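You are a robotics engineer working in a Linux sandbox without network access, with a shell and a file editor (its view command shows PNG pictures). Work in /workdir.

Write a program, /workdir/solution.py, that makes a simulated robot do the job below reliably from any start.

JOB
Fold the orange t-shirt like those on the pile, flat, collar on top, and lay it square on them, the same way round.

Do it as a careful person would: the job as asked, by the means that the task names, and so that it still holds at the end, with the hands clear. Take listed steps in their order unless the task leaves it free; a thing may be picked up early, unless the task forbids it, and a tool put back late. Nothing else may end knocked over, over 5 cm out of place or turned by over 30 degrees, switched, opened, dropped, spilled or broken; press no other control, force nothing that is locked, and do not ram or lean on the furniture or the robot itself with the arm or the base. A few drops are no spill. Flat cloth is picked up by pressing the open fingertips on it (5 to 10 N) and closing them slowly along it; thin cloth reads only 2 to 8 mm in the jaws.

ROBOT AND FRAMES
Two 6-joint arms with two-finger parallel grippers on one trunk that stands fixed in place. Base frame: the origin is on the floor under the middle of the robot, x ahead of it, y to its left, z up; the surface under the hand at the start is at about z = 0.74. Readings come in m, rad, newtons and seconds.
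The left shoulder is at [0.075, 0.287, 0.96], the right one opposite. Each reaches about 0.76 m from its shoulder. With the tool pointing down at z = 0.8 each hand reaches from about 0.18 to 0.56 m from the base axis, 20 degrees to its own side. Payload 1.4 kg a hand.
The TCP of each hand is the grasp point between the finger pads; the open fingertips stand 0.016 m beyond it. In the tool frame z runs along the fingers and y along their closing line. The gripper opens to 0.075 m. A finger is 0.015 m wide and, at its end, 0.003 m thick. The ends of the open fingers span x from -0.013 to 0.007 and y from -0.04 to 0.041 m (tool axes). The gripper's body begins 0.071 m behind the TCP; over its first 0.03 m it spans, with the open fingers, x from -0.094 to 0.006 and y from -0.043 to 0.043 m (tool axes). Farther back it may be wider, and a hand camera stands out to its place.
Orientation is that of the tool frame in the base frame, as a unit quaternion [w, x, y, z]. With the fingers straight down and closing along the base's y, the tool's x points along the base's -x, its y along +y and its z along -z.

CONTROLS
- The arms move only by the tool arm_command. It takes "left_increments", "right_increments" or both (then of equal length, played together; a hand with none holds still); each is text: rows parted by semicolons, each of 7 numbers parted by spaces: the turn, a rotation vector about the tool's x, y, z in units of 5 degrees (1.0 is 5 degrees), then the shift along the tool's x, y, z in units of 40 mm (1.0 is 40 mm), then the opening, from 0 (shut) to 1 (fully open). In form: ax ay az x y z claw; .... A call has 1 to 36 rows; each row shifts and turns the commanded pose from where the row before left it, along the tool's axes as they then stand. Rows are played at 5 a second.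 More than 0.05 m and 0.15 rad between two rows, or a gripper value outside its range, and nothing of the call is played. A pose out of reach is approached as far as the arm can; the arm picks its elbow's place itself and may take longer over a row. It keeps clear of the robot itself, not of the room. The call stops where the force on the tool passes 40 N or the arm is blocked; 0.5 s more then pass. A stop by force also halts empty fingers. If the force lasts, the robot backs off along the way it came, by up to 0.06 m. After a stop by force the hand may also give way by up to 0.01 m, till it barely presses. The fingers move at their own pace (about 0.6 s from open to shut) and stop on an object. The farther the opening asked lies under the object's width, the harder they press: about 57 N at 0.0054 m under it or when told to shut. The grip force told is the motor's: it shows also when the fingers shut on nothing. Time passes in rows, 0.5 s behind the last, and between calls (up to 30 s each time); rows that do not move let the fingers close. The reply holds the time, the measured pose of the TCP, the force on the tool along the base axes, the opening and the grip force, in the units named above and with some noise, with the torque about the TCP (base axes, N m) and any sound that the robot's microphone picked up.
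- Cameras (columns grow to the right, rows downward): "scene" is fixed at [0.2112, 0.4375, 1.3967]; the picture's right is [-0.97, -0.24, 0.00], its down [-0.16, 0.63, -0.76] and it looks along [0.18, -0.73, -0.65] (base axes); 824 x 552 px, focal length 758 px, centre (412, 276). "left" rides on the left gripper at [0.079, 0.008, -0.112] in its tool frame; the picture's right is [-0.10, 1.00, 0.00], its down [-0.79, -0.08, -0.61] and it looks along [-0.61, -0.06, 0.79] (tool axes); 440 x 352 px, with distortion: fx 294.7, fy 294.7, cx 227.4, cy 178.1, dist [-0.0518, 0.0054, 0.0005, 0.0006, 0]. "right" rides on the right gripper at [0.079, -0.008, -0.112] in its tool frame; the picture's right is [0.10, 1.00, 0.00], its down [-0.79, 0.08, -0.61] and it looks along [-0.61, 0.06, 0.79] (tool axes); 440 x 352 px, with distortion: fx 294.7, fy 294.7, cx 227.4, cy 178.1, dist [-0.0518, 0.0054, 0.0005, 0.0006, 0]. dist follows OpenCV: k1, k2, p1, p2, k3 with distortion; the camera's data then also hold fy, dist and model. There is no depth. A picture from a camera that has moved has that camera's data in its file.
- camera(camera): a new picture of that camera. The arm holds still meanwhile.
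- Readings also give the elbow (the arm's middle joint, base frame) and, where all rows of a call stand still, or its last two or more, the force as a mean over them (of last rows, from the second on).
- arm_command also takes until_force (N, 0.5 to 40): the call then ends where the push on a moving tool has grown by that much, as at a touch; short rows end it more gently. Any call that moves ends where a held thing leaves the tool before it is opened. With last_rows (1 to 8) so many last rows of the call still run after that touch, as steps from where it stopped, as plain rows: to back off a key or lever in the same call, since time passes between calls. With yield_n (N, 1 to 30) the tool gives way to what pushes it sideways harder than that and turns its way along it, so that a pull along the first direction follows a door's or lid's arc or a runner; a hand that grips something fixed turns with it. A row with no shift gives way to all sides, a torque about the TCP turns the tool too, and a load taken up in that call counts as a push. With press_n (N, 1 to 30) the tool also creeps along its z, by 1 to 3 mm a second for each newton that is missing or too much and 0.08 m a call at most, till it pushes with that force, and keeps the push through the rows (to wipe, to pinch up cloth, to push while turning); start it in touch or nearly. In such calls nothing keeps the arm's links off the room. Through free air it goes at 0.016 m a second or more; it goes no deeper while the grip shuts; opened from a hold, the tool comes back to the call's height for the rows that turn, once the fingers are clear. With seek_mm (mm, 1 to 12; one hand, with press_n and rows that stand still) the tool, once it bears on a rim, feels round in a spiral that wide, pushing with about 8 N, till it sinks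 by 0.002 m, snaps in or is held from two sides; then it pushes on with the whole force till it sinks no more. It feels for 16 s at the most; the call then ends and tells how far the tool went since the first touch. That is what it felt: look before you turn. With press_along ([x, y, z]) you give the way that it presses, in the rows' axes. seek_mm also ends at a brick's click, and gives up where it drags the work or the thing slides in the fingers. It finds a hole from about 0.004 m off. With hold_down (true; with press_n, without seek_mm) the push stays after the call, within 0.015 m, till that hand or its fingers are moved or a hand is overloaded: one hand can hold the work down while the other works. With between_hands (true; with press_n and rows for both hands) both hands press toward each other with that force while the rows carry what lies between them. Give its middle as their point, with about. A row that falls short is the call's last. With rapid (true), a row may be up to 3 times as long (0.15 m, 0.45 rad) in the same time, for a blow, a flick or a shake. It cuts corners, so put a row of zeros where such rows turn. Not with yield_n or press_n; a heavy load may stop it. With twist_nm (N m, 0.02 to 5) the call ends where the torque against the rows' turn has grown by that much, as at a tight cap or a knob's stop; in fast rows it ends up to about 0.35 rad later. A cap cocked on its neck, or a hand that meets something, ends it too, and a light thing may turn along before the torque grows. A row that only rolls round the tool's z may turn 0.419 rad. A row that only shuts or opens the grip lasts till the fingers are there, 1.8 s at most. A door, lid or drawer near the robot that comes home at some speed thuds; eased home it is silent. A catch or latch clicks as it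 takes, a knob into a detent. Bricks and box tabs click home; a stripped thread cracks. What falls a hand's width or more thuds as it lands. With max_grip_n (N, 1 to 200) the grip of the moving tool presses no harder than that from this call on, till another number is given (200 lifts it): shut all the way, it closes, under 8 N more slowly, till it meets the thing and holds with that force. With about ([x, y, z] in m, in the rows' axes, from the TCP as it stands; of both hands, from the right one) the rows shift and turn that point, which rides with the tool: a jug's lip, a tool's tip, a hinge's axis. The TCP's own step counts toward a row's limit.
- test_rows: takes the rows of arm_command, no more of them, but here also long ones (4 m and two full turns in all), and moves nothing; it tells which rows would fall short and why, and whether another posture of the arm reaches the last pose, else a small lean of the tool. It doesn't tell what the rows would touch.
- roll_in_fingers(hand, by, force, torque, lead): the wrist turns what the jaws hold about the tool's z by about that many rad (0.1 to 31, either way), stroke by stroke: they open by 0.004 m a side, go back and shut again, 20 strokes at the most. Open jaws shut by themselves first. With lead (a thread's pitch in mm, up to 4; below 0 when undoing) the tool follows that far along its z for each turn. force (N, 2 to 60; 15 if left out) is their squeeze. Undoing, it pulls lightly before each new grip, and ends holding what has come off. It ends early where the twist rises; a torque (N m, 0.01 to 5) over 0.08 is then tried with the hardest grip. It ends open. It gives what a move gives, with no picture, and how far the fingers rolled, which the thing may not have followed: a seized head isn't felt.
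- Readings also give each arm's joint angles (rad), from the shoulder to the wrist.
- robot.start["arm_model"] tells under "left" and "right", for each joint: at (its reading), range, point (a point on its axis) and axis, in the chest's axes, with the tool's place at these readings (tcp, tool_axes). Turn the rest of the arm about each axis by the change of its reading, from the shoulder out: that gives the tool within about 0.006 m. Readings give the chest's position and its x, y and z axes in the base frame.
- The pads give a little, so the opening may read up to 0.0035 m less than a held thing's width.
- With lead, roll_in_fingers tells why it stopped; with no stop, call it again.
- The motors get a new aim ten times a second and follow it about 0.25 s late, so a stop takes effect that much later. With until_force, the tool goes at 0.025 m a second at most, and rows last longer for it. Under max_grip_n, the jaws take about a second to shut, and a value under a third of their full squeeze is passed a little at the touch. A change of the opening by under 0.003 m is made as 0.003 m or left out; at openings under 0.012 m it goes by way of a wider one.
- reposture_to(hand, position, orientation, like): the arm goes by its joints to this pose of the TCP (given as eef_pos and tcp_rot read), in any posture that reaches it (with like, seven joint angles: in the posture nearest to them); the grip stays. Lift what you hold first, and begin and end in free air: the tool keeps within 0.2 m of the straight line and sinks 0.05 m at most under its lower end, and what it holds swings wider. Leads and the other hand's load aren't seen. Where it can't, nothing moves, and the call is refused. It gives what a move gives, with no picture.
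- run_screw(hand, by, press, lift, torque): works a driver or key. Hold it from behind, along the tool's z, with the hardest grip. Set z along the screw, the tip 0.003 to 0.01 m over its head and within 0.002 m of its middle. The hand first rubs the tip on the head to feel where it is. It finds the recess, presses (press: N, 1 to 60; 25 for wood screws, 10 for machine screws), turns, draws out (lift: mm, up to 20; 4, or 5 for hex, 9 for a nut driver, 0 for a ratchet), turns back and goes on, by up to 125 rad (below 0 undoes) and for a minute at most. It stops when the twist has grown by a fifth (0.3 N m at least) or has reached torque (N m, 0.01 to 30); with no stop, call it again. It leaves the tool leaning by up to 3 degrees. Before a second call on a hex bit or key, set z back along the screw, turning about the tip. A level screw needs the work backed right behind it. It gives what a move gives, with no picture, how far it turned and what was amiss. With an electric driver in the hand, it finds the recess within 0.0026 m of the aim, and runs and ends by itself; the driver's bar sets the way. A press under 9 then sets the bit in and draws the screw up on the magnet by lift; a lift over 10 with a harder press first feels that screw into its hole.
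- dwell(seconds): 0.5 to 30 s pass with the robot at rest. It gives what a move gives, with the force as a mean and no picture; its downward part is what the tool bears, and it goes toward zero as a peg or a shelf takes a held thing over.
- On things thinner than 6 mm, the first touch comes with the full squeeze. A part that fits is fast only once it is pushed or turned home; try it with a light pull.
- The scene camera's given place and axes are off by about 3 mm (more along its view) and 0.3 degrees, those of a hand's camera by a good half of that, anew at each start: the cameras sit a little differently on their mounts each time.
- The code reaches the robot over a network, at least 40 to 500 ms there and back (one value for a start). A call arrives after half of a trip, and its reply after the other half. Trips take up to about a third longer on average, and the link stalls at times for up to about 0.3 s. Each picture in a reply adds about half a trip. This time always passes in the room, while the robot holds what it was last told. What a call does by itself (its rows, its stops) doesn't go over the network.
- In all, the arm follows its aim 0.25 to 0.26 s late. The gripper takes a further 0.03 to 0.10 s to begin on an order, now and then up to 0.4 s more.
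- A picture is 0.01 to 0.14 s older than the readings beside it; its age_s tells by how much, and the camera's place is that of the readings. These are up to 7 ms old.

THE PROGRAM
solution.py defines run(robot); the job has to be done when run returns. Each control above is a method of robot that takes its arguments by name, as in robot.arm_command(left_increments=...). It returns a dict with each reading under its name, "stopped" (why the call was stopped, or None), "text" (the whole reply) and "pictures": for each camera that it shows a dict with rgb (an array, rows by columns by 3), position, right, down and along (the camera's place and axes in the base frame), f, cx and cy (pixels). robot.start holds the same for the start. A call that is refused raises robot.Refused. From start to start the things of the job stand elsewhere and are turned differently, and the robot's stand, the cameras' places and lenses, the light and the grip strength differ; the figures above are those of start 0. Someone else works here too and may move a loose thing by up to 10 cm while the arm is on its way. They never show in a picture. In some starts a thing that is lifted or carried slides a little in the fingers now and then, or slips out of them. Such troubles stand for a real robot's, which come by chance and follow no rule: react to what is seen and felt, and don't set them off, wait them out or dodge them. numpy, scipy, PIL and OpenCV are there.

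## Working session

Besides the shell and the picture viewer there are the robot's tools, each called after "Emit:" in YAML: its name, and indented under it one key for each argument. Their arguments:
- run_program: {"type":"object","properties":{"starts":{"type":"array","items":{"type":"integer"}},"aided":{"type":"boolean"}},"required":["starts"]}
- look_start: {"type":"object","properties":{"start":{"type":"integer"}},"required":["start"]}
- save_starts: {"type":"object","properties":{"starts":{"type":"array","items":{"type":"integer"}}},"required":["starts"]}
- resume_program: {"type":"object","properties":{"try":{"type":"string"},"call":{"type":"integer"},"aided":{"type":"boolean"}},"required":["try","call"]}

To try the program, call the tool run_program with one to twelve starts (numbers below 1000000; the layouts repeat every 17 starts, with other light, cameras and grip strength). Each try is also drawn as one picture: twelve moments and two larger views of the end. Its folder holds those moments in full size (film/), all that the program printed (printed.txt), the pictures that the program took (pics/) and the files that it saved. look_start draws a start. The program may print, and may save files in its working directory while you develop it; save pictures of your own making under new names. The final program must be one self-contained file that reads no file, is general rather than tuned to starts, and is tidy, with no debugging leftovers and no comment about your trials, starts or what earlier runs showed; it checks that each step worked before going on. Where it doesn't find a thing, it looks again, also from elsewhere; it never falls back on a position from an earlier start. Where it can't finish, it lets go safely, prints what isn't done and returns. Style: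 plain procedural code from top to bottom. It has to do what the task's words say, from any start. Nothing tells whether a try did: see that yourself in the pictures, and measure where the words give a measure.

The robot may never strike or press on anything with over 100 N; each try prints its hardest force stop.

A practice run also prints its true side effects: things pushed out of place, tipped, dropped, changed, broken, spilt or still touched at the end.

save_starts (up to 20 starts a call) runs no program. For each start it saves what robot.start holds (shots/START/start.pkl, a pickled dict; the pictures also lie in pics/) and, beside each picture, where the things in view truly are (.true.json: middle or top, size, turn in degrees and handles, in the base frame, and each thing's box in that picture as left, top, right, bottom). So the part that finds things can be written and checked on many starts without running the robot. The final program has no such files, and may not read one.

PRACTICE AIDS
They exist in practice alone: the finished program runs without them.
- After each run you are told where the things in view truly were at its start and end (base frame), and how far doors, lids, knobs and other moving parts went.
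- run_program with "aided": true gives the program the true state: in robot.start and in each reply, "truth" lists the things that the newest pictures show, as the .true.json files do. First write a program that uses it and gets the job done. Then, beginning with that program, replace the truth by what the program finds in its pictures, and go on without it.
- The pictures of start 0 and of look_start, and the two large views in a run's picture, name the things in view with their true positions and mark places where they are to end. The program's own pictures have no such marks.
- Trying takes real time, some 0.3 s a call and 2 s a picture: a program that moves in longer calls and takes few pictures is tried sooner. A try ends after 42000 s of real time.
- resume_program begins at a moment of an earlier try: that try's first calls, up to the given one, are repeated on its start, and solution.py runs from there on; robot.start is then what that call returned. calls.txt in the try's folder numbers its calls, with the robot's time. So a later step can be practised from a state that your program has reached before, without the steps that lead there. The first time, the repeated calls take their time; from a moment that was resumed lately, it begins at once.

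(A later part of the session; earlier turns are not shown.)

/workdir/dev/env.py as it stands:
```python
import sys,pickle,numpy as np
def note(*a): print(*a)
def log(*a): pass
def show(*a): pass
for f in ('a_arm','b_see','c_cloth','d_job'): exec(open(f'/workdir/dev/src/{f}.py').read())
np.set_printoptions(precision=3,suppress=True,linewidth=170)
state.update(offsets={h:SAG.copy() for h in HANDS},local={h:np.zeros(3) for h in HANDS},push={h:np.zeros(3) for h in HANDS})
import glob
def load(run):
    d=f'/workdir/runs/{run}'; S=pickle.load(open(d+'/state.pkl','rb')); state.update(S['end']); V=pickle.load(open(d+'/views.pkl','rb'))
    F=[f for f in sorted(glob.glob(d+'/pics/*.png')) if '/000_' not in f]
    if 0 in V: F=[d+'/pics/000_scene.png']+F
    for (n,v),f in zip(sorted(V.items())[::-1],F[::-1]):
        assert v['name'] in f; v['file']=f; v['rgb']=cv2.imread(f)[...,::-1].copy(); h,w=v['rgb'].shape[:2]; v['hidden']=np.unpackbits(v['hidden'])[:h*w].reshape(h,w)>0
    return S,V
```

```bash
cd /workdir/dev; python3 fin2.py /tmp/f.png 380 '151*'; python3 t49.py '151*'; python3 t52.py '151*'
```

```text
151_start237 [246. 211. 243. 212.   3. 193. 208. 209.] 
151_start238 [240. 212. 233. 214.  -5. 185. 201. 212.] 
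151_start239 [239. 211. 239. 211.   0. 193. 207. 210.] 
151_start240 [240. 216. 237. 217.   3. 197. 209. 215.] 
151_start241 [248. 224. 236. 207. -12. 188. 205. 212.] 
151_start249 [244. 219. 239. 221.   4. 196. 212. 219.] 
151_start251 [232. 210. 227. 212.   5. 186. 203. 206.] 
151_start254 [243. 213. 249. 204.  -6. 194. 205. 204.] 
151_start255 [237. 211. 236. 210.  -1. 192. 204. 209.] 
151_start256 [247. 207. 247. 207.  -2. 190. 201. 206.] 
151_start257 [242. 205. 241. 204.  -3. 182. 199. 204.] 
151_start258 [248. 237. 234. 220. -12. 199. 220. 224.] 
mean [242. 215. 238. 212.  -2. 191. 206. 211.] sd [5. 8. 6. 5. 6. 5. 5. 6.]
151_start237 L [ 94 108 109] R [-101 -103 -100] fold [-113 -120] top [124 111] ext [ 110 -103 -122  128] mid 1 0 [232. 207.]
151_start238 L [ 92 105 115] R [-93 -96 -99] fold [-106  -92] top [123 125] ext [ 116  -99 -106  129] mid 4 12 [225. 202.]
151_start239 L [ 94 104 109] R [-100 -104 -103] fold [-114 -112] top [117 120] ext [ 109 -105 -116  125] mid 0 3 [227. 204.]
151_start240 L [103 117 120] R [-95 -93 -96] fold [-106 -112] top [119 120] ext [ 120  -96 -113  130] mid 9 5 [232. 208.]
151_start241 L [106 107 100] R [ -87  -99 -107] fold [-122 -111] top [110 115] ext [ 107 -107 -123  118] mid 3 -2 [223. 201.]
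151_start249 L [106 119 122] R [-90 -95 -98] fold [-111 -116] top [114 117] ext [ 122  -98 -116  128] mid 11 1 [226. 203.]
151_start251 L [105 117 118] R [-82 -88 -88] fold [-105 -114] top [117 104] ext [ 122  -89 -114  122] mid 14 0 [224. 201.]
151_start254 L [95 96 87] R [-101 -109 -115] fold [-121 -114] top [122 116] ext [  96 -115 -124  122] mid -8 1 [232. 207.]
151_start255 L [ 96 106 107] R [ -96  -99 -103] fold [-112 -108] top [117 120] ext [ 108 -103 -116  122] mid 2 4 [226. 204.]
151_start256 L [107 111 113] R [-84 -90 -95] fold [-118 -109] top [114 126] ext [ 113  -95 -118  129] mid 10 3 [227. 204.]
151_start257 L [81 93 94] R [-105 -109 -111] fold [-129 -118] top [113 104] ext [  95 -111 -129  113] mid -10 -8 [229. 204.]
151_start258 L [96 95 83] R [-111 -128 -129] fold [-137 -118] top [97 99] ext [  97 -135 -138  104] mid -16 -15 [225. 202.]
[  98.  106.  106.  -95. -101. -104. -116. -112.  116.  115.  110. -105. -120.  122.]
[ 7.  8. 12.  8. 10. 10.  9.  7.  7.  8.  9. 11.  8.  7.]
```

View /tmp/f.png

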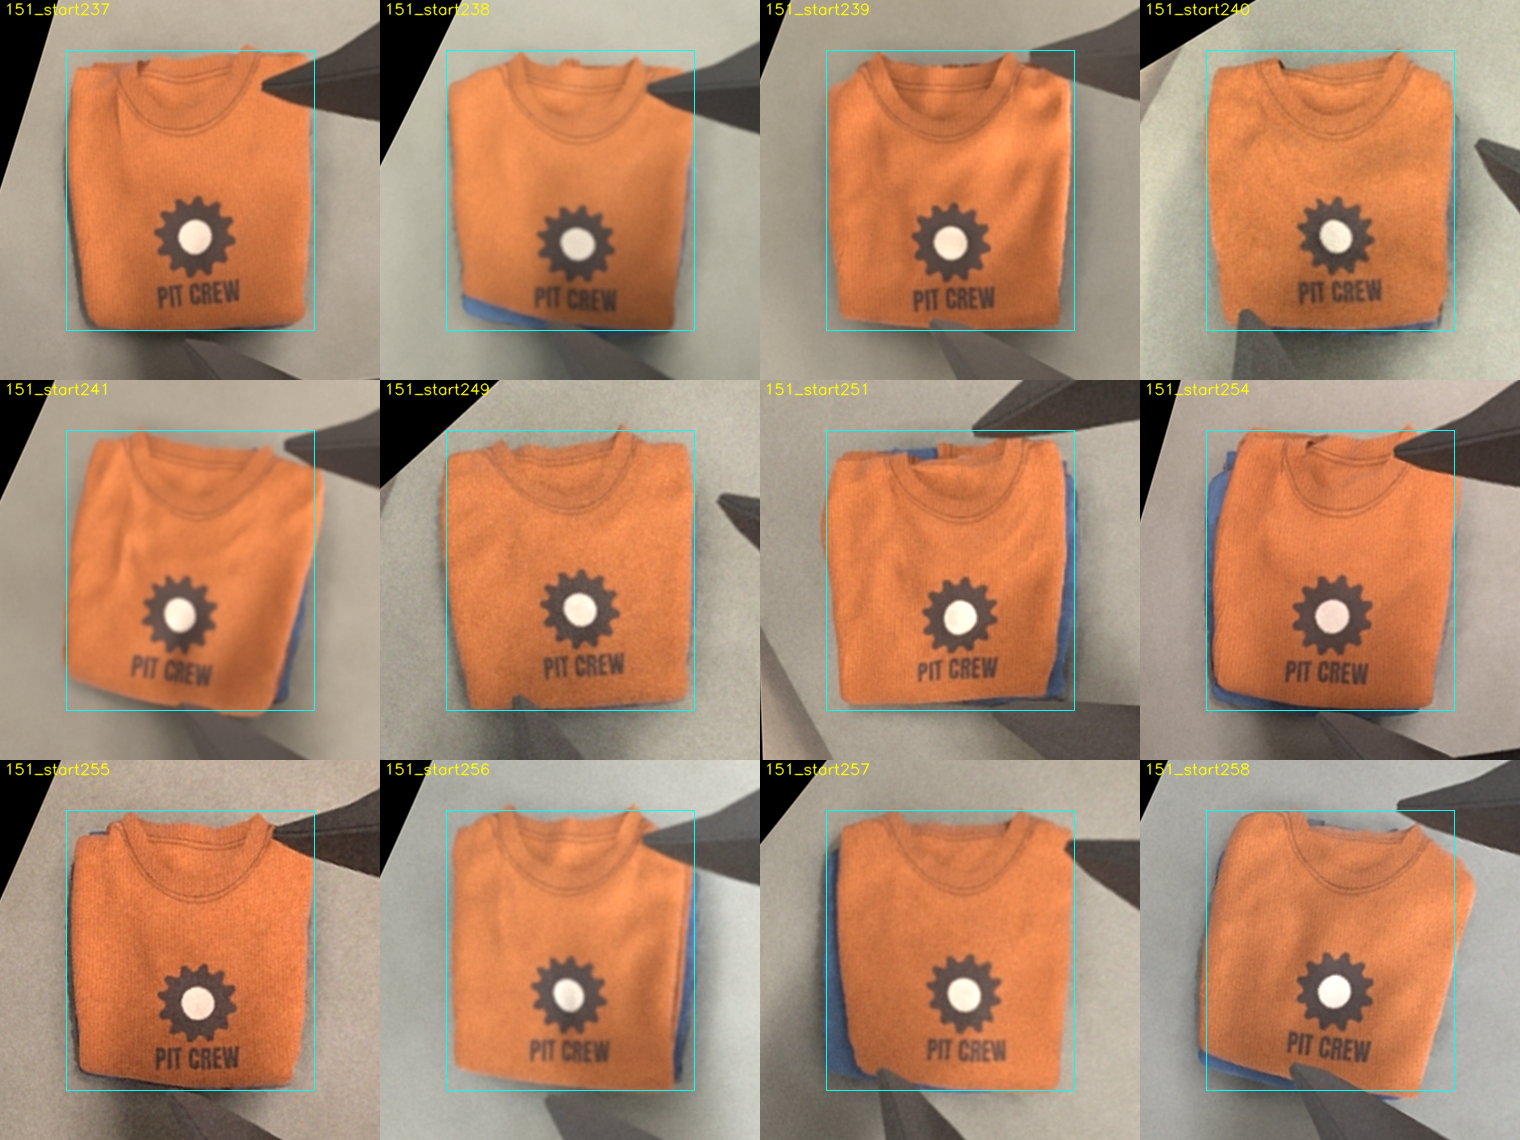

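```bash
cd /workdir; wc solution.py; sed -n 1,420p solution.py
```

```text
 1214  7602 58710 solution.py
"""Fold the orange t-shirt and lay it square on the pile.

Both hands fold in its left side, its right side and its upper half. The left hand then evens up the pile's side,
slides the shirt beside it, turned the pile's way round, draws it on to the pile, pushes the pile's top back if that
was dragged along, and pats the shirt flat. A look after each step tells what comes next.
"""
from contextlib import suppress

import cv2
import numpy as np
from scipy.linalg import block_diag
from scipy.spatial.transform import Rotation

HANDS = ("left", "right")
SIDE = {"left": 1, "right": -1}
OTHER = {"left": "right", "right": "left"}
TABLE = 0.74
PILE_TOP = TABLE + 0.041
OPEN = 0.075
UP = np.array([0.0, 0.0, 1.0])

state = {}


class Trouble(Exception):
    """A step has failed; the text tells what is not done."""


# ---------------------------------------------------------------- geometry

def turn(vector):
    return Rotation.from_rotvec(vector).as_matrix()


def heading(degrees):
    return np.array([np.cos(np.radians(degrees)), np.sin(np.radians(degrees)), 0.0])


def bearing(vector):
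    return np.degrees(np.arctan2(vector[1], vector[0]))


def wrapped(angle):
    return (angle + np.pi) % (2 * np.pi) - np.pi


def unit(vector):
    return vector / (np.linalg.norm(vector, axis=-1, keepdims=True) + 1e-12)


def tool(yaw, tilt=0.0, toward=None):
    """Fingers down and closing across the heading yaw; their tips lean by tilt toward a heading."""
    axis = heading((yaw if toward is None else toward) - 90)
    return turn(np.radians(tilt) * axis) @ turn(np.radians(yaw) * UP) @ np.diag([-1.0, 1.0, -1.0])


def placed(outline, frame):
    """An outline's points on the table for a frame (x, y, yaw in rad, scale)."""
    c, s = np.cos(frame[2]), np.sin(frame[2])
    return frame[:2] + frame[3] * np.asarray(outline) @ np.array([[c, s], [-s, c]])


def within(points, frame):
    """Points on the table as along and across a frame."""
    return placed(np.asarray(points)[..., :2] - frame[:2], np.array([0, 0, -frame[2], 1]))


def blend(a, b, share):
    return a @ turn(share * Rotation.from_matrix(a.T @ b).as_rotvec())


# ---------------------------------------------------------------- the arms' build

UPPER_ARM, FOREARM, FOREARM_BEND = 0.264, 0.2523, 0.2409
WRIST, HAND_LENGTH, HAND_OFFSET = 0.074, 0.1664, 0.0439
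# Balls that stand for the hand: x, y, z (tool axes), radius, and the way that they follow the opening.
HAND_BALLS = np.array([[x, s * y, z, radius, s * follows] for s in (-1, 1) for x, y, z, radius, follows in (
    (0.003, 0.002, 0.011, 0.01, 0.5), (-0.002, 0.018, -0.02, 0.012, 0.5), (-0.062, 0.023, -0.057, 0.008, 0.5),
    (-0.004, 0.051, -0.053, 0.014, 0), (-0.085, 0.051, -0.068, 0.012, 0))]
    + [[-0.05, 0, -0.11, 0.028, 0], [-0.046, 0, -0.17, 0.036, 0],
       [0.089, 0, -0.125, 0.012, 0], [0.028, 0, -0.115, 0.013, 0]])
FINGERTIPS = [0, 5]
SAG = np.array([0, 0.01, 0, 0.025, 0, 0])
STAND_FRONT, STAND_TOP = 0.163, 0.864
WALL_RANGE = 0.58, 0.74


def shoulder(hand):
    return np.array([0.06, 0.3 * SIDE[hand], 0.96])


def joints(hand, position, axes):
    """Joint angles for tool poses, and how far the elbow has to stretch."""
    x, y, z = axes[..., 0], axes[..., 1], axes[..., 2]
    wrist = position - HAND_LENGTH * z - HAND_OFFSET * x - shoulder(hand)
    swing = np.arctan2(wrist[..., 1], wrist[..., 0])
    c, s = np.cos(swing), np.sin(swing)
    pitch = np.arctan2(-z[..., 2], z[..., 0] * c + z[..., 1] * s)
    yaw = np.arcsin(np.clip(z[..., 1] * c - z[..., 0] * s, -1, 1))
    back = np.stack([np.sin(pitch) * c, np.sin(pitch) * s, np.cos(pitch)], -1)
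    roll = np.arctan2((y * back).sum(-1), -(x * back).sum(-1))
    out = np.hypot(wrist[..., 0], wrist[..., 1]) - 0.02 - WRIST * np.cos(pitch)
    high = wrist[..., 2] + WRIST * np.sin(pitch)
    stretch = np.hypot(out, high)
    span, rise = np.clip(stretch, 0.05, UPPER_ARM + FOREARM - 1e-6), np.arctan2(high, out)
    upper = rise + np.arccos(np.clip((UPPER_ARM ** 2 + span ** 2 - FOREARM ** 2) / (2 * UPPER_ARM * span), -1, 1))
    fore = rise - np.arccos(np.clip((FOREARM ** 2 + span ** 2 - UPPER_ARM ** 2) / (2 * FOREARM * span), -1, 1))
    fore = fore - FOREARM_BEND
    return np.stack([swing, np.pi / 2 - upper, upper - fore, pitch + fore, yaw, roll], -1), stretch


def links_of(hand, angles):
    """The places of shoulder, elbow and wrist, the way the wrist points, and the normal of the arm's plane."""
    swing, lift, elbow, pitch = (angles[..., k, None] for k in range(4))
    out = np.cos(swing) * [1, 0, 0] + np.sin(swing) * [0, 1, 0]
    upper = np.pi / 2 - lift
    fore = upper - elbow
    ways = [np.cos(a) * out + np.sin(a) * UP for a in (upper, fore + FOREARM_BEND, fore - pitch)]
    root = shoulder(hand) + 0.02 * out
    bend = root + UPPER_ARM * ways[0]
    return root, bend, bend + FOREARM * ways[1], ways[2], np.cross(UP, out)


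def tool_pose(hand, angles):
    """Tool poses for joint angles."""
    _, _, wrist, way, across = links_of(hand, angles)
    yaw, roll = angles[..., 4, None], angles[..., 5, None]
    back = np.cross(way, across)
    z = np.cos(yaw) * way + np.sin(yaw) * across
    x = -np.cos(roll) * back + np.sin(roll) * np.cross(back, z)
    return wrist + WRIST * way + HAND_LENGTH * z + HAND_OFFSET * x, np.stack([x, np.cross(z, x), z], -1)


def balls_of(hand, position, axes, gap):
    """Centres and radii of balls that fill the hand and the arm, for true poses, as the controller sees them."""
    angles = joints(hand, position - state["local"][hand], axes)[0] - state["offsets"][hand]
    position, axes = tool_pose(hand, angles)
    local = HAND_BALLS[:, :3] + np.multiply.outer(gap, HAND_BALLS[:, 4:] * [0, 1, 0])
    root, bend, wrist, way, across = links_of(hand, angles)
    arm = [(wrist, 0.03), (wrist + WRIST * way + 0.063 * np.cross(way, across), 0.036), (bend, 0.07)]
    arm += [(bend + f * (wrist - bend), 0.045) for f in (0.25, 0.5, 0.75)]
    arm += [(bend + f * (root - bend), 0.045) for f in (0.25, 0.5)]
    centres = np.concatenate([position[..., None, :] + np.einsum("...ij,...kj->...ki", axes, local),
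                              np.stack([centre for centre, _ in arm], -2)], -2)
    return centres, np.r_[HAND_BALLS[:, 3], [radius for _, radius in arm]]


def overlaps(a, b):
    """By how many metres each pair from two sets of balls is closer than it should be."""
    apart = np.linalg.norm(a[0][..., :, None, :] - b[0][..., None, :, :], axis=-1)
    return (0.018 + a[1][:, None] + b[1] - apart).reshape(*apart.shape[:-2], -1)


def shifted(hand, position, axes, offsets):
    """The pose that results when the joints stand off by these angles."""
    angles = joints(hand, position, axes)[0]
    (p0, r0), (p1, r1) = tool_pose(hand, angles), tool_pose(hand, angles + offsets)
    return position + p1 - p0, r1 @ np.swapaxes(r0, -1, -2) @ axes


def strains(hand, position, axes, gap):
    """By how many metres true poses overstep the arm's reach, its joints' ends, the stand, table, pile and wall."""
    angles, stretch = joints(hand, position - state["local"][hand], axes)
    angles = angles - state["offsets"][hand]
    centres, radii = balls = balls_of(hand, position, axes, gap)
    front, top = centres[..., 0] - STAND_FRONT - 0.004, centres[..., 2] - STAND_TOP - 0.009
    stand = np.where((front > 0) & (top > 0), np.hypot(front, top), np.maximum(front, top))
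    table = np.delete(TABLE - 0.004 + radii - centres[..., 2], FINGERTIPS, -1)
    if "pile" in state:
        beyond = np.abs(within(centres[..., :len(HAND_BALLS), :], state["pile"]["frame"])) - state["pile"]["outline"][2]
        beyond = np.concatenate([beyond, centres[..., :len(HAND_BALLS), 2:] - PILE_TOP], -1)
        clear = np.linalg.norm(np.maximum(beyond, 0), axis=-1) + np.minimum(beyond.max(-1), 0)
        wall = np.clip(state["pile"]["frame"][1] + 0.21, *WALL_RANGE)
        table = np.concatenate([table, HAND_BALLS[:, 3] - 0.004 - clear, centres[..., 1] + radii - wall], -1)
    reach = np.stack([0.19 - stretch, stretch - 0.508, 0.2 * (-1.2 - angles[..., 1])], -1)
    return np.concatenate([reach, 0.2 * (np.abs(angles[..., 3:]) - [1.5, 1.45, 2.0]), radii - stand, table], -1), balls


def tcp_for(tip, axes, gap=0.0):
    """The TCP that puts the middle between the fingertips over tip, their lowest corner at its height."""
    lever = axes @ np.array([-0.003, 0, 0.016])
    lever[..., 2] -= 0.01 * np.abs(axes[..., 2, 0]) + (gap / 2 + 0.002) * np.abs(axes[..., 2, 1])
    return tip - lever


def tip_of(pose):
    return pose[0] - tcp_for(np.zeros(3), pose[1], pose[2])


def plan(goals, weights=None, smooth=1.0):
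    """Poses for each hand's list of (tip, axes, gap) goals, turned no more than reach and room call for.

    A hand's weights tell how much a turn about the vertical, the tool's x and the tool's y is shunned.
    """
    hands, count = list(goals), max(len(path) for path in goals.values())
    tips, wanted, gaps = ({hand: np.array([path[min(k, len(path) - 1)][part] for k in range(count)])
                           for hand, path in goals.items()} for part in range(3))
    size = 3 * len(hands)

    def poses_of(turns):
        poses, shape = {}, (*turns.shape[:-1], 3, 3)
        for k, hand in enumerate(hands):
            yaw, lean, tilt = (turn((turns[..., 3 * k + i, None] * axis).reshape(-1, 3)).reshape(shape)
                               for i, axis in enumerate((UP, [1, 0, 0], [0, 1, 0])))
            axes = yaw @ wanted[hand] @ lean @ tilt
            poses[hand] = tcp_for(tips[hand], axes, gaps[hand]), axes, gaps[hand]
        return poses

    def faults_of(turns):
        faults, balls = zip(*[strains(hand, *pose) for hand, pose in poses_of(turns).items()])
        return np.concatenate(faults + ((overlaps(*balls),) if len(balls) == 2 else ()), -1)

    prior = np.kron(np.eye(count), np.diag(np.ravel([(weights or {}).get(hand, (1, 1, 1)) for hand in hands]) ** 2))
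    steps = np.kron(np.diff(np.eye(count), axis=0), np.eye(size))
    prior = prior + smooth ** 2 * steps.T @ steps
    turns = np.zeros((count, size))
    for round_ in range(45):
        faults = faults_of(turns + 1e-4 * np.eye(size + 1, size, -1)[:, None])
        softness = 0.0012 + 0.01 * 0.85 ** round_
        costs = 0.15 * np.logaddexp(0, faults / softness)
        slopes = (costs[1:] - costs[0]) / 1e-4
        normal = prior + block_diag(*np.einsum("ink,jnk->nij", slopes, slopes))
        step = -np.linalg.solve(normal, prior @ turns.ravel() + np.einsum("ink,nk->ni", slopes, costs[0]).ravel())
        turns += 0.6 * step.reshape(count, size) / max(1, np.abs(step).max() / 0.25)
    worst = faults_of(turns).max(-1)
    if worst.max() > 0.004:
        places = ", ".join(f"{hand} hand at {tips[hand][worst.argmax()].round(2)}" for hand in hands)
        raise Trouble(f"out of reach: {places}")
    return {hand: list(zip(*poses)) for hand, poses in poses_of(turns).items()}


# ---------------------------------------------------------------- moving

def read_pose(hand):
    w, x, y, z = state["reply"][hand + "_tcp_rot"]
    return np.array(state["reply"][hand + "_eef_pos"]), Rotation.from_quat([x, y, z, w]).as_matrix()


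def gap_of(hand):
    return state["reply"][hand + "_finger_gap"]


def true_pose(hand):
    position, axes = shifted(hand, *read_pose(hand), state["offsets"][hand])
    return position + state["local"][hand], axes, gap_of(hand)


def to_command(hand, pose):
    position, axes = shifted(hand, pose[0] - state["local"][hand], pose[1], -state["offsets"][hand])
    return position + state["push"][hand], axes, pose[2]


def aim_of(hand):
    """The true pose that the hand was last sent to."""
    position, axes, gap = state["command"][hand]
    position, axes = shifted(hand, position - state["push"][hand], axes, state["offsets"][hand])
    return position + state["local"][hand], axes, gap


def rows_between(a, b, step):
    angle = Rotation.from_matrix(a[1].T @ b[1]).magnitude()
    return max(1, int(np.ceil(max(np.linalg.norm(b[0] - a[0]) / step, angle / 0.145) - 0.02)))


def move(paths, step=0.04):
    """Lead the hands through their lists of true poses (TCP, axes, gap), in step with each other."""
    length = max(len(path) for path in paths.values())
    poses = {hand: [state["command"][hand]] for hand in paths}
    for k in range(length):
        goals = {hand: to_command(hand, path[min(k, len(path) - 1)]) for hand, path in paths.items()}
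        count = max(rows_between(poses[hand][-1], goals[hand], step) for hand in paths)
        for hand, b in goals.items():
            a = poses[hand][-1]
            poses[hand] += [(a[0] + (b[0] - a[0]) * f, blend(a[1], b[1], f), a[2] + (b[2] - a[2]) * f)
                            for f in np.arange(1, count + 1) / count]
    for first in range(0, len(next(iter(poses.values()))) - 1, 36):
        parts = {hand: poses[hand][first:first + 37] for hand in paths}
        rows = {hand + "_increments": ";".join(map(row_text, part, part[1:])) for hand, part in parts.items()}
        reply = state["reply"] = state["robot"].arm_command(**rows)
        state["command"] |= {hand: part[-1] for hand, part in parts.items()}
        short = max(np.linalg.norm(read_pose(hand)[0] - state["command"][hand][0]) for hand in paths)
        if reply["stopped"] or ("out of reach" in reply["text"] and short > 0.02):
            for hand in paths:
                state["command"][hand] = (*read_pose(hand), state["command"][hand][2])
            raise Trouble(f"the arm fell short of its way ({reply['stopped'] or 'out of reach'})")


def row_text(a, b):
    angles = np.degrees(Rotation.from_matrix(a[1].T @ b[1]).as_rotvec()) / 5
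    shift = a[1].T @ (b[0] - a[0]) / 0.04
    return " ".join(f"{value:.5f}" for value in (*angles, *shift, np.clip(b[2] / OPEN, 0, 1)))


def travel(goals):
    """Take empty hands to these poses by evenly turning joints, keeping them off the table."""
    paths = {}
    for hand, goal in goals.items():
        state["local"][hand], state["push"][hand] = np.zeros(3), np.zeros(3)
        start = aim_of(hand)
        a, b = joints(hand, *start[:2])[0], joints(hand, *goal[:2])[0]
        positions, axes = tool_pose(hand, a + (b - a) * np.linspace(0, 1, 121)[1:-1, None])
        positions[:, 2] = np.maximum(positions[:, 2], min(start[0][2], goal[0][2], 0.9))
        paths[hand] = [start] + [(p, r, goal[2]) for p, r in zip(positions, axes)] + [goal]
    keep = [0]
    for k in range(1, 120):
        if any(rows_between(path[keep[-1]], path[k + 1], 0.045) > 1 for path in paths.values()):
            keep.append(k)
    move({hand: [path[k] for k in keep[1:] + [120]] for hand, path in paths.items()}, 0.048)


def parked(hand):
    return np.array([0.3, 0.45 * SIDE[hand], 0.95]), tool(20 * SIDE[hand], 15), OPEN


def park(hands=HANDS):
    away = [hand for hand in hands if np.linalg.norm(aim_of(hand)[0] - parked(hand)[0]) > 0.03]
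    if away:
        travel({hand: parked(hand) for hand in away})


def begin(robot):
    state.update(robot=robot, reply=robot.start, offsets={}, local={}, push={}, command={}, repeats=0, misses=[])
    for hand in HANDS:
        state["offsets"][hand] = SAG.copy()
        state["local"][hand], state["push"][hand] = np.zeros(3), np.zeros(3)
        state["command"][hand] = (*read_pose(hand), min(gap_of(hand), OPEN))


# ---------------------------------------------------------------- seeing

# Half the outline of a t-shirt that lies flat: along it from the hem, and across from its middle.
HALF_SHIRT = [(0, 0.1825), (0.296, 0.1825), (0.279, 0.22), (0.378, 0.281), (0.387, 0.275), (0.455, 0.153),
              (0.487, 0.07), (0.499, 0.057), (0.487, 0.03), (0.484, 0)]
SHIRT = np.array([(a, -b) for a, b in HALF_SHIRT] + HALF_SHIRT[-2::-1])[::-1]
CLOTH = TABLE + 0.003
# The left side is folded in deeper toward the hem, by this slope, as that flap unrolls a little on the way to the pile.
TAPER = {1: 0.055, -1: 0.0}
GRID = np.stack(np.meshgrid(np.arange(0, 1.001, 0.01), np.arange(-0.8, 0.801, 0.01), indexing="ij"), -1)


def orthonormal(matrix):
    u, _, v = np.linalg.svd(matrix)
    return u @ v


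def project(view, points, pose):
    local = (points - pose[0]) @ pose[1]
    depth = np.maximum(local[..., 2], 1e-3)
    x, y = local[..., 0] / depth, local[..., 1] / depth
    k1, k2, p1, p2, k3 = view["dist"]
    r = np.minimum(x * x + y * y, 2.5)
    radial = 1 + k1 * r + k2 * r ** 2 + k3 * r ** 3
    x, y = x * radial + 2 * p1 * x * y + p2 * (r + 2 * x * x), y * radial + p1 * (r + 2 * y * y) + 2 * p2 * x * y
    return np.stack([x, y], -1) * view["lens"].diagonal()[:2] + view["lens"][:2, 2]


def rays(view, pixels):
    flat = cv2.undistortPoints(pixels.astype(float).reshape(-1, 1, 2), view["lens"], view["dist"]).reshape(-1, 2)
    return np.c_[flat, np.ones(len(flat))]


def on_plane(directions, pose, height):
    """Where rays of a camera meet a level plane, and how far off that is."""
    directions = directions @ pose[1].T
    distance = (height - pose[0][2]) / np.minimum(directions[:, 2], -0.05)
    return (pose[0] + distance[:, None] * directions)[:, :2], distance


def make_view(name, picture):
    """A picture with its lens, its camera's place as read, and the pixels that the own gripper or the stand hides."""
    axes = orthonormal(np.array([picture["right"], picture["down"], picture["along"]]).T)
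    view = {"name": name, "rgb": picture["rgb"], "pose": (np.array(picture["position"]), axes),
            "lens": np.array([[picture["f"], 0, picture["cx"]], [0, picture.get("fy", picture["f"]), picture["cy"]],
                              [0, 0, 1.0]]),
            "dist": np.array(picture.get("dist", np.zeros(5)), float)}
    hidden = np.zeros(view["rgb"].shape[:2], np.uint8)
    if name in HANDS:
        position, axes = view["hand"] = read_pose(name)
        half = gap_of(name) / 2
        parts = [[[0.008, s * (half - 0.001), 0.018], [0.008, s * (half + 0.004), 0.018],
                  [-0.013, s * (half - 0.001), 0.018], [0.008, s * (half + 0.029), -0.066],
                  [0.008, s * (half - 0.001), -0.07], [-0.06, s * (half - 0.001), -0.06]] for s in (-1, 1)]
        parts.append([[x, y, z] for x in (0.008, -0.094) for y in (-0.062, 0.062) for z in (-0.064, -0.09)])
        for part in parts:
            corners = project(view, position + np.array(part) @ axes.T, view["pose"])
            cv2.fillConvexPoly(hidden, cv2.convexHull(corners.astype(np.int32)), 1)
        hidden = cv2.dilate(hidden, np.ones((13, 13), np.uint8))
    hidden[:3], hidden[-3:], hidden[:, :3], hidden[:, -3:] = 1, 1, 1, 1
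    pixels = np.indices(hidden.shape)[::-1, ::4, ::4]
    stand = on_plane(rays(view, pixels.reshape(2, -1).T), camera_pose(view), STAND_TOP)[0][:, 0] < STAND_FRONT + 0.004
    stand = cv2.resize(stand.reshape(pixels.shape[1:]).astype(np.uint8), hidden.shape[::-1])
    view["hidden"] = (hidden | stand) > 0
    return view


def take_view(name):
    return make_view(name, state["robot"].camera(camera=name)["pictures"][name])


def camera_pose(view, offsets=None, error=np.zeros(6)):
    """The camera's true place and axes; error turns and shifts it further, about the TCP for a hand."""
    position, axes = view["pose"]
    pivot, rotation, shift = position, turn(error[:3]), error[3:]
    if "hand" in view:
        pivot = view["hand"][0]
        place, tool_axes = shifted(view["name"], *view["hand"], (offsets or state["offsets"])[view["name"]])
        rotation, shift = rotation @ tool_axes @ view["hand"][1].T, shift + place - pivot
    return pivot + shift + rotation @ (position - pivot), rotation @ axes


def balanced(rgb):
    """Red, green and blue of a picture, scaled so that its grey parts are neutral."""
    smooth = cv2.GaussianBlur(rgb, (0, 0), 0.9) + 4.0
    sample = smooth[::4, ::4].reshape(-1, 3)
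    sample = np.vstack([sample / sample[:, 1:2], np.ones(3)])
    grey = sample[(np.abs(np.log(sample[:, 0])) < 0.24) & (np.abs(np.log(sample[:, 0] / sample[:, 2])) < 0.45)]
    return np.moveaxis(smooth / np.median(grey, 0), -1, 0)


def orange(rgb):
```

```bash
cd /workdir; sed -n 421,800p solution.py
```

```text
    red, green, blue_ = balanced(rgb)
    return (red > 1.24 * green) & (red > 1.36 * blue_)


def blue(rgb):
    red, _, blue_ = balanced(rgb)
    return (blue_ > 1.32 * red) & (blue_ > 35)


def pixels_of(view, points):
    """The rows and columns at which a view has these points, and whether it shows them."""
    pose = camera_pose(view)
    pixels = np.clip(project(view, points, pose), 0, np.array(view["hidden"].shape[::-1]) - 1).astype(int)
    where = pixels[..., 1], pixels[..., 0]
    return where, ~view["hidden"][where] & (unit(points - pose[0]) @ pose[1][:, 2] > 0.6)


def colour_at(view, colour, spots, height):
    """For places (x, y) at this height: whether a view has the colour there, and whether it shows them at all."""
    where, shown = pixels_of(view, np.concatenate([spots, np.full((*spots.shape[:-1], 1), height)], -1))
    return shown & colour(view["rgb"])[where], shown


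def votes_for(views, colour, height):
    """For each centimetre of the table: 1 where the views show the colour, -1 where they do not, 0 where none sees."""
    found, seen = np.sum([colour_at(view, colour, GRID, height) for view in views], 0)
    return (2 * found - seen) / np.maximum(seen, 1)


def search(votes, outline, yaws):
    """The frame, with one of these yaws, at which the outline gathers most votes, and their area in square metres."""
    best = []
    for yaw in np.radians(yaws):
        stamp = np.zeros((121, 121))
        corners = placed(outline, np.array([60, 60, yaw, 100]))
        cv2.fillPoly(stamp, [np.round(corners[:, ::-1]).astype(np.int32)], 1)
        score = cv2.filter2D(votes, -1, stamp, borderType=cv2.BORDER_CONSTANT)
        at = np.unravel_index(score.argmax(), score.shape)
        best.append((score[at] * 1e-4, *GRID[at], yaw))
    area, *frame = max(best)
    return np.r_[frame, 1], area


def edges_of(view, mask, every=4):
    """Rays to points on the mask's outline that nothing hides, and rays to a step farther along it."""
    mask = cv2.morphologyEx(mask.astype(np.uint8), cv2.MORPH_OPEN, np.ones((3, 3), np.uint8))
    lines = [c[:, 0] for c in cv2.findContours(mask, cv2.RETR_EXTERNAL, cv2.CHAIN_APPROX_NONE)[0]
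             if cv2.contourArea(c) > 150]
    if not lines:
        return np.zeros((0, 3)), np.zeros((0, 3))
    pixels = np.vstack(lines)
    along = unit(np.vstack([np.roll(line, -4, 0) - np.roll(line, 4, 0) for line in lines]))
    chosen = np.flatnonzero(~view["hidden"][pixels[:, 1], pixels[:, 0]])[::every]
    if not len(chosen):
        return np.zeros((0, 3)), np.zeros((0, 3))
    return rays(view, pixels[chosen] + 0.5), rays(view, pixels[chosen] + 0.5 + along[chosen])


def nearest_sides(points, along, outline):
    """For edge points, the nearest side of the outline that runs their way, and the distance to it."""
    sides = np.roll(outline, -1, 0) - outline
    offsets = points[:, None] - outline
    share = np.clip((offsets * sides).sum(-1) / (sides * sides).sum(-1), 0, 1)
    distance = np.linalg.norm(offsets - share[..., None] * sides, axis=-1) + 0.2 * (along @ unit(sides).T > -0.75)
    return distance.argmin(1), distance.min(1)


def fit_edges(edge_sets, model, spread, height=CLOTH, reach=0.04):
    """Fit parameters, with these prior spreads about zero, so that the edges lie on an outline.

    model(x) gives the cameras' poses and the outline. Returns x and each edge point's distance from the outline.
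    """
    x = np.zeros(len(spread))
    for tolerance in np.r_[np.geomspace(reach, 0.002, 8), 0.002, 0.002]:
        poses, outline = model(x)
        matches = []
        for (first, second), pose in zip(edge_sets, poses):
            points, distance = on_plane(first, pose, height)
            side, miss = nearest_sides(points, unit(on_plane(second, pose, height)[0] - points), outline)
            matches.append((side, miss, 1 / (1 + (miss / tolerance) ** 2) / (0.003 + 0.012 * distance)))

        def residuals(values):
            poses, outline = model(values)
            normals = unit(np.roll(outline, -1, 0) - outline) @ np.array([[0, -1], [1, 0]])
            parts = [((on_plane(edges[0], pose, height)[0] - outline[side]) * normals[side]).sum(1) * weight
                     for edges, pose, (side, _, weight) in zip(edge_sets, poses, matches)]
            return np.concatenate(parts + [values / spread])

        now = residuals(x)
        slopes = np.stack([(residuals(x + 1e-5 * e) - now) / 1e-5 for e in np.eye(len(x))], 1)
        x = x - np.linalg.lstsq(slopes, now, rcond=None)[0]
    return x, [miss for _, miss, _ in matches]


def look_pose(hand, target):
    """A pose from which the hand's camera looks down on target from as high and as straight as it can."""
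    mount = orthonormal(np.array([[-0.1 * SIDE[hand], 1, 0], [-0.79, -0.08 * SIDE[hand], -0.61],
                                  [-0.61, -0.06 * SIDE[hand], 0.79]]).T)
    yaw, height, back, aside = (a.ravel() for a in np.meshgrid(
        np.radians(np.arange(-150, 151, 15)), np.arange(1.25, 0.99, -0.03), np.arange(-0.1, 0.21, 0.05),
        np.arange(-0.18, 0.19, 0.06)))
    ahead = np.c_[np.cos(yaw), np.sin(yaw), 0 * yaw]
    camera = np.r_[target[:2], 0] + height[:, None] * UP - back[:, None] * ahead + aside[:, None] * np.cross(UP, ahead)
    along = unit(np.r_[target[:2], TABLE] + 0.16 * (height - TABLE)[:, None] * ahead - camera)
    down = unit(ahead - along * (ahead * along).sum(1, keepdims=True))
    axes = np.stack([np.cross(down, along), down, along], -1) @ mount.T
    places = camera - axes @ np.array([0.079, 0.008 * SIDE[hand], -0.112])
    angles = joints(hand, places, axes)[0]
    faults, _ = strains(hand, places, axes, OPEN)
    good = (faults < -0.004).all(1) & (np.abs(angles[:, 3:]) < [1.42, 1.4, 1.93]).all(1)
    good &= (places[:, 0] > 0.2) & (places[:, 2] > 0.88)
    if not good.any():
        raise Trouble(f"the {hand} hand cannot look at {np.round(target, 2)}")
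    best = np.where(good, height - 2 * (back ** 2 + aside ** 2) - 0.011 * np.abs(yaw), -9).argmax()
    return places[best], axes[best], OPEN


def look_at(hand, target):
    travel({hand: look_pose(hand, target)})
    return take_view(hand)


def look_with_both(target):
    """A picture from high above with each hand's camera."""
    views = []
    for hand in HANDS:
        park([OTHER[hand]])
        views.append(look_at(hand, target))
    park()
    return views


def share_on(misses, tolerance=0.006):
    return float(np.mean(np.r_[np.concatenate(misses), 1] < tolerance))


def calibrate(views, frame):
    """Refine the flat shirt's frame, and learn from it how far the joints stand off their readings."""
    edge_sets = [edges_of(view, orange(view["rgb"]), 5) for view in views]
    spread = [0.05, 0.05, 0.2, 0.01] + 2 * [0.01, 0.007, 0.012, 0.04, 0.04, 0.05]
    for view in views:
        spread += [0.006] * 3 + [0.002 if "hand" in view else 0.003] * 3

    def offsets_of(x):
        return {"left": SAG + x[4:10], "right": SAG + x[10:16]}

    def model(x):
        poses = [camera_pose(view, offsets_of(x), error) for view, error in zip(views, x[16:].reshape(-1, 6))]
        return poses, placed(SHIRT, frame + x[:4])

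    x, misses = fit_edges(edge_sets, model, np.array(spread))
    return frame + x[:4], offsets_of(x), misses


def flat_outline(shape):
    return SHIRT


def strip_outline(shape):
    """The shirt with its sides folded in: shape holds changes of its half widths and of its ends."""
    sides = [[(along, s * (0.107 + width - TAPER[s] * (0.45 - along)))
              for along, width in zip((end, 0.24, 0.474 + shape[8]), widths)]
             for s, widths, end in ((1, shape[:3], shape[6]), (-1, shape[3:6], shape[7]))]
    neck = [(along + shape[8], across) for along, across in HALF_SHIRT[6:]]
    return np.array(sides[0] + neck + [(a, -b) for a, b in neck[-2::-1]] + sides[1][::-1])


def half_outline(shape):
    """The shirt with its left side folded in."""
    return np.vstack([strip_outline(shape)[:3], SHIRT[6:]])


def folded_outline(shape):
    """A folded shirt about its middle, the collar ahead: shape holds changes of length, width and taper."""
    length, width, taper = 0.117 + shape[0] / 2, 0.104 + shape[1] / 2, shape[2] / 2
    half = [(-length, width - taper), (0, width), (length, width)]
    return np.array(half + [(a, -b) for a, b in half[::-1]])


# For each form of the shirt: its outline, the spreads of its shape values and the height of its edges.
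FORMS = {"flat": (flat_outline, [], CLOTH),
         "half": (half_outline, [0.015] * 6 + [0.005, 0.005, 0.004], TABLE + 0.005),
         "strip": (strip_outline, [0.015] * 6 + [0.01] * 3, TABLE + 0.006),
         "folded": (folded_outline, [0.02, 0.02, 0.01], TABLE + 0.012)}


def fit_form(views, form, frame, colour=orange, raised=0.0):
    """Refine a form's frame and shape from the colour's edges in the views."""
    outline_of, spread, height = FORMS[form]
    edge_sets = [edges_of(view, colour(view["rgb"]), 4) for view in views]
    first = 3 + len(spread)
    spread = [0.03, 0.03, 0.15] + spread + ([0.005] * 3 + [0.002] * 3) * len(views)

    def model(x):
        poses = [camera_pose(view, error=error) for view, error in zip(views, x[first:].reshape(-1, 6))]
        return poses, placed(outline_of(x[3:first]), frame + np.r_[x[:3], 0])

    x, misses = fit_edges(edge_sets, model, np.array(spread), height + raised, 0.03)
    found = {"form": form, "frame": frame + np.r_[x[:3], 0], "outline": outline_of(x[3:first]),
             "match": share_on(misses), "colour": colour, "raised": raised}
    return found


def search_form(votes, form, yaws):
    outline_of, spread, _ = FORMS[form]
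    return search(votes, outline_of(np.zeros(len(spread))), yaws)

# ---------------------------------------------------------------- handling cloth

def plan_pinches(wishes, gap, lean=0.0, weights=(1, 8, 0.7)):
    """Pinches of edges for (spot, inward heading) wishes: one finger stands on spot, the other one closes toward it.

    Leaning outward, the hand puts more of its push on the outer finger. A repeated step leans a little differently.
    """
    goals, lean = {}, lean + (0, -2, 2)[state["repeats"] % 3]
    for hand, (spot, inward) in wishes.items():
        easy = 0.6 * bearing(spot - shoulder(hand)[:2])
        axes = tool(easy + (inward - easy) % 180 - 90, lean, inward)
        goals[hand] = [(np.r_[spot, TABLE + height] - heading(inward) * opening / 2, axes, opening)
                       for height, opening in ((0.04, gap), (-0.005, gap), (-0.005, 0.0))]
    grasps = {}
    for hand, poses in plan(goals, dict.fromkeys(goals, weights), 20).items():
        spot, inward = wishes[hand]
        axes = poses[1][1]
        across = unit(axes[:, 1] * [1, 1, 0]) * np.sign(axes[:, 1] @ heading(inward))
        grasps[hand] = {"spot": np.array(spot), "axes": axes, "across": across, "gap": gap,
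                        "outward": unit(spot - shoulder(hand)[:2])}
    return grasps


def pinch_pose(grasp, height, gap=None, back=0.0):
    gap = grasp["gap"] if gap is None else gap
    tip = np.r_[grasp["spot"] - back * grasp["outward"], height] - grasp["across"] * gap / 2
    return tcp_for(tip, grasp["axes"], gap), grasp["axes"], gap


def goal_over(grasp, height):
    return tip_of(pinch_pose(grasp, TABLE + height)), grasp["axes"], grasp["gap"]


def poses_for(goals, weights=None):
    return {hand: path[0] for hand, path in plan({hand: [goal] for hand, goal in goals.items()}, weights).items()}


def hover(grasp, height=0.026):
    return [pinch_pose(grasp, TABLE + height)] * 2


def make_up_lag(hand):
    state["push"][hand] = state["command"][hand][0] - read_pose(hand)[0]


def settle(hand, shirt, spread=0.02):
    """Close over an edge of the shirt, see by how much the hand is off the place where it is thought to be."""
    view = take_view(hand)
    edges, height = edges_of(view, orange(view["rgb"]), 3), FORMS[shirt["form"]][2]
    near = np.linalg.norm(on_plane(edges[0], camera_pose(view), height)[0] - true_pose(hand)[0][:2], axis=1) < 0.11
    edges, outline = (edges[0][near], edges[1][near]), placed(shirt["outline"], shirt["frame"])
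    error, misses = fit_edges([edges], lambda x: ([camera_pose(view, error=x)], outline),
                              np.array([0.008] * 3 + [spread, spread, 0.0005]), height, 0.03)
    if len(misses[0]) < 25 or share_on(misses) < 0.4 or np.linalg.norm(error[3:]) > 0.055 * share_on(misses):
        raise Trouble(f"the shirt's edge is not under the {hand} hand")
    state["local"][hand] = error[3:]


def pinch(grasps, press=0.005, back=0.0):
    """From hovering, press the open fingertips on the table, and shut them with the inner one staying where it is.

    The fingertips of a stretched arm creep outward under the push; they are held back by so much.
    """
    feeling = dict(grasps)
    for hand in grasps:
        make_up_lag(hand)
    move({hand: [pinch_pose(grasp, TABLE + z, None, back / 3) for z in (0.012, 0.003, -0.004)]
          for hand, grasp in grasps.items()})
    for depth in (0.004, 0.009, 0.014, 0.019):
        for hand in list(feeling):
            height = tip_of(true_pose(hand))[2] - TABLE
            if height + depth > 0.004:
                state["local"][hand][2] += 0.001 - height
                state["push"][hand][2] = np.clip(state["push"][hand][2], -0.004, 0)
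                del feeling[hand]
        if not feeling:
            break
        move({hand: [pinch_pose(grasp, TABLE - depth - 0.005, None, back / 3)] for hand, grasp in feeling.items()})
    move({hand: [pinch_pose(grasp, TABLE - press, grasp["gap"] * (1 - shut), back * min(1, 0.5 + shut))
                 for shut in np.r_[np.linspace(0, 1, 8), 1]] for hand, grasp in grasps.items()})
    for hand in grasps:
        state["push"][hand] = np.zeros(3)
    check_hold(grasps, 0.0011)


def check_hold(hands, least=0.0007):
    for hand in hands:
        if gap_of(hand) < least:
            state["misses"].append(hand)
            raise Trouble(f"the {hand} hand has no hold of the shirt")


def brush_off(tip, axes, onward):
    """Goals that let go at tip and stroke the pinched bit of cloth flat on the way out, rising clear of the stand."""
    return [(np.maximum(tip + onward * far + UP * high, [STAND_FRONT + 0.06 if high > 0.01 else 0, -1, 0]), axes, 0.014)
            for far, high in ((0, 0), (0, 0), (0.015, 0.002), (0.03, 0.005), (0.036, 0.03), (0.036, 0.07))]


def let_go():
    """Open the hands where they are, raise those that are low, and take them aside."""
    for hand in HANDS:
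        state["push"][hand] = np.zeros(3)
        position, axes, held = true_pose(hand)
        if position[2] < 0.9:
            gap, eased = max(held, 0.03), position + 0.004 * UP
            clear = np.maximum(tip_of((position, axes, gap)) + 0.09 * UP, [0.24, -1, 0])
            with suppress(Trouble):
                move({hand: [(eased, axes, held)] + [(eased, axes, gap)] * 3 + [(position + 0.03 * UP, axes, gap)]})
            with suppress(Trouble):
                move(plan({hand: [(clear, axes, gap)]}))
    park()

# ---------------------------------------------------------------- finding the shirt and the pile

WORK_VIEWS = np.array([(0.45, -0.03), (0.39, -0.1), (0.48, 0.05)])
PILE_VIEWS = np.array([(0.43, 0.4), (0.33, 0.48), (0.52, 0.32), (0.45, 0.1)])


def find_shirt():
    """Find the flat shirt from high and low with both hands' cameras, and set the arms' readings right by it."""
    scene = make_view("scene", state["robot"].start["pictures"]["scene"])
    for target in WORK_VIEWS:
        views = []
        for hand in HANDS:
            park([OTHER[hand]])
            views.append(look_at(hand, target))
            travel({hand: (np.array([0.27, 0.07 * SIDE[hand], 0.96]), tool(0), OPEN)})
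            views.append(take_view(hand))
        park()
        frame, _ = search(votes_for(views, orange, CLOTH), SHIRT, np.arange(-180, 180, 4))
        frame, offsets, misses = calibrate(views + [scene], frame)
        if min(share_on([miss]) for miss in misses[:-1]) > 0.5:
            state["offsets"] = offsets
            return {"form": "flat", "frame": frame, "outline": SHIRT}
        scene = take_view("scene")
    raise Trouble("the orange t-shirt is not found lying flat")


def find_again(frame):
    """Tell how far the shirt, last seen at frame, has been folded, and where it lies."""
    for target in WORK_VIEWS:
        views = look_with_both(target)
        votes = votes_for(views, orange, CLOTH)
        found = {form: search_form(votes, form, np.degrees(frame[2]) + np.arange(-24, 25, 3)) for form in FORMS}
        form = max(found, key=lambda name: found[name][1])
        shirt = fit_form(views, form, np.r_[found[form][0][:3], frame[3]])
        if shirt["match"] > 0.45:
            shirt["frame"][2] += np.pi * (form == "folded")
            return shirt
    raise Trouble("the shirt is out of shape")


def print_share(view, colour, frame, height):
    """How much of the place where a folded shirt has its print, toward the fold, is not of the shirt's colour."""
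    spots = placed(np.mgrid[-0.065:-0.012:0.005, -0.015:0.016:0.005].reshape(2, -1).T, frame)
    found, shown = colour_at(view, colour, spots, height)
    return np.mean(shown & ~found)


def find_folded(colour, targets, near, raised_at):
    """Look down on one target after the other for a folded shirt, and once more if it lies not so near to the target.

    raised_at(place) tells how far above the table it would lie there. Returns None if it is not found.
    """
    for target in targets:
        for again in (False, True):
            view = look_at("left", target)
            frame, area = search_form(votes_for([view], colour, TABLE + 0.03), "folded", np.arange(-90, 90, 4))
            if area < 0.005 or again or np.linalg.norm(frame[:2] - target) < near:
                break
            target = frame[:2]
        if area > 0.02:
            raised = raised_at(frame[:2])
```

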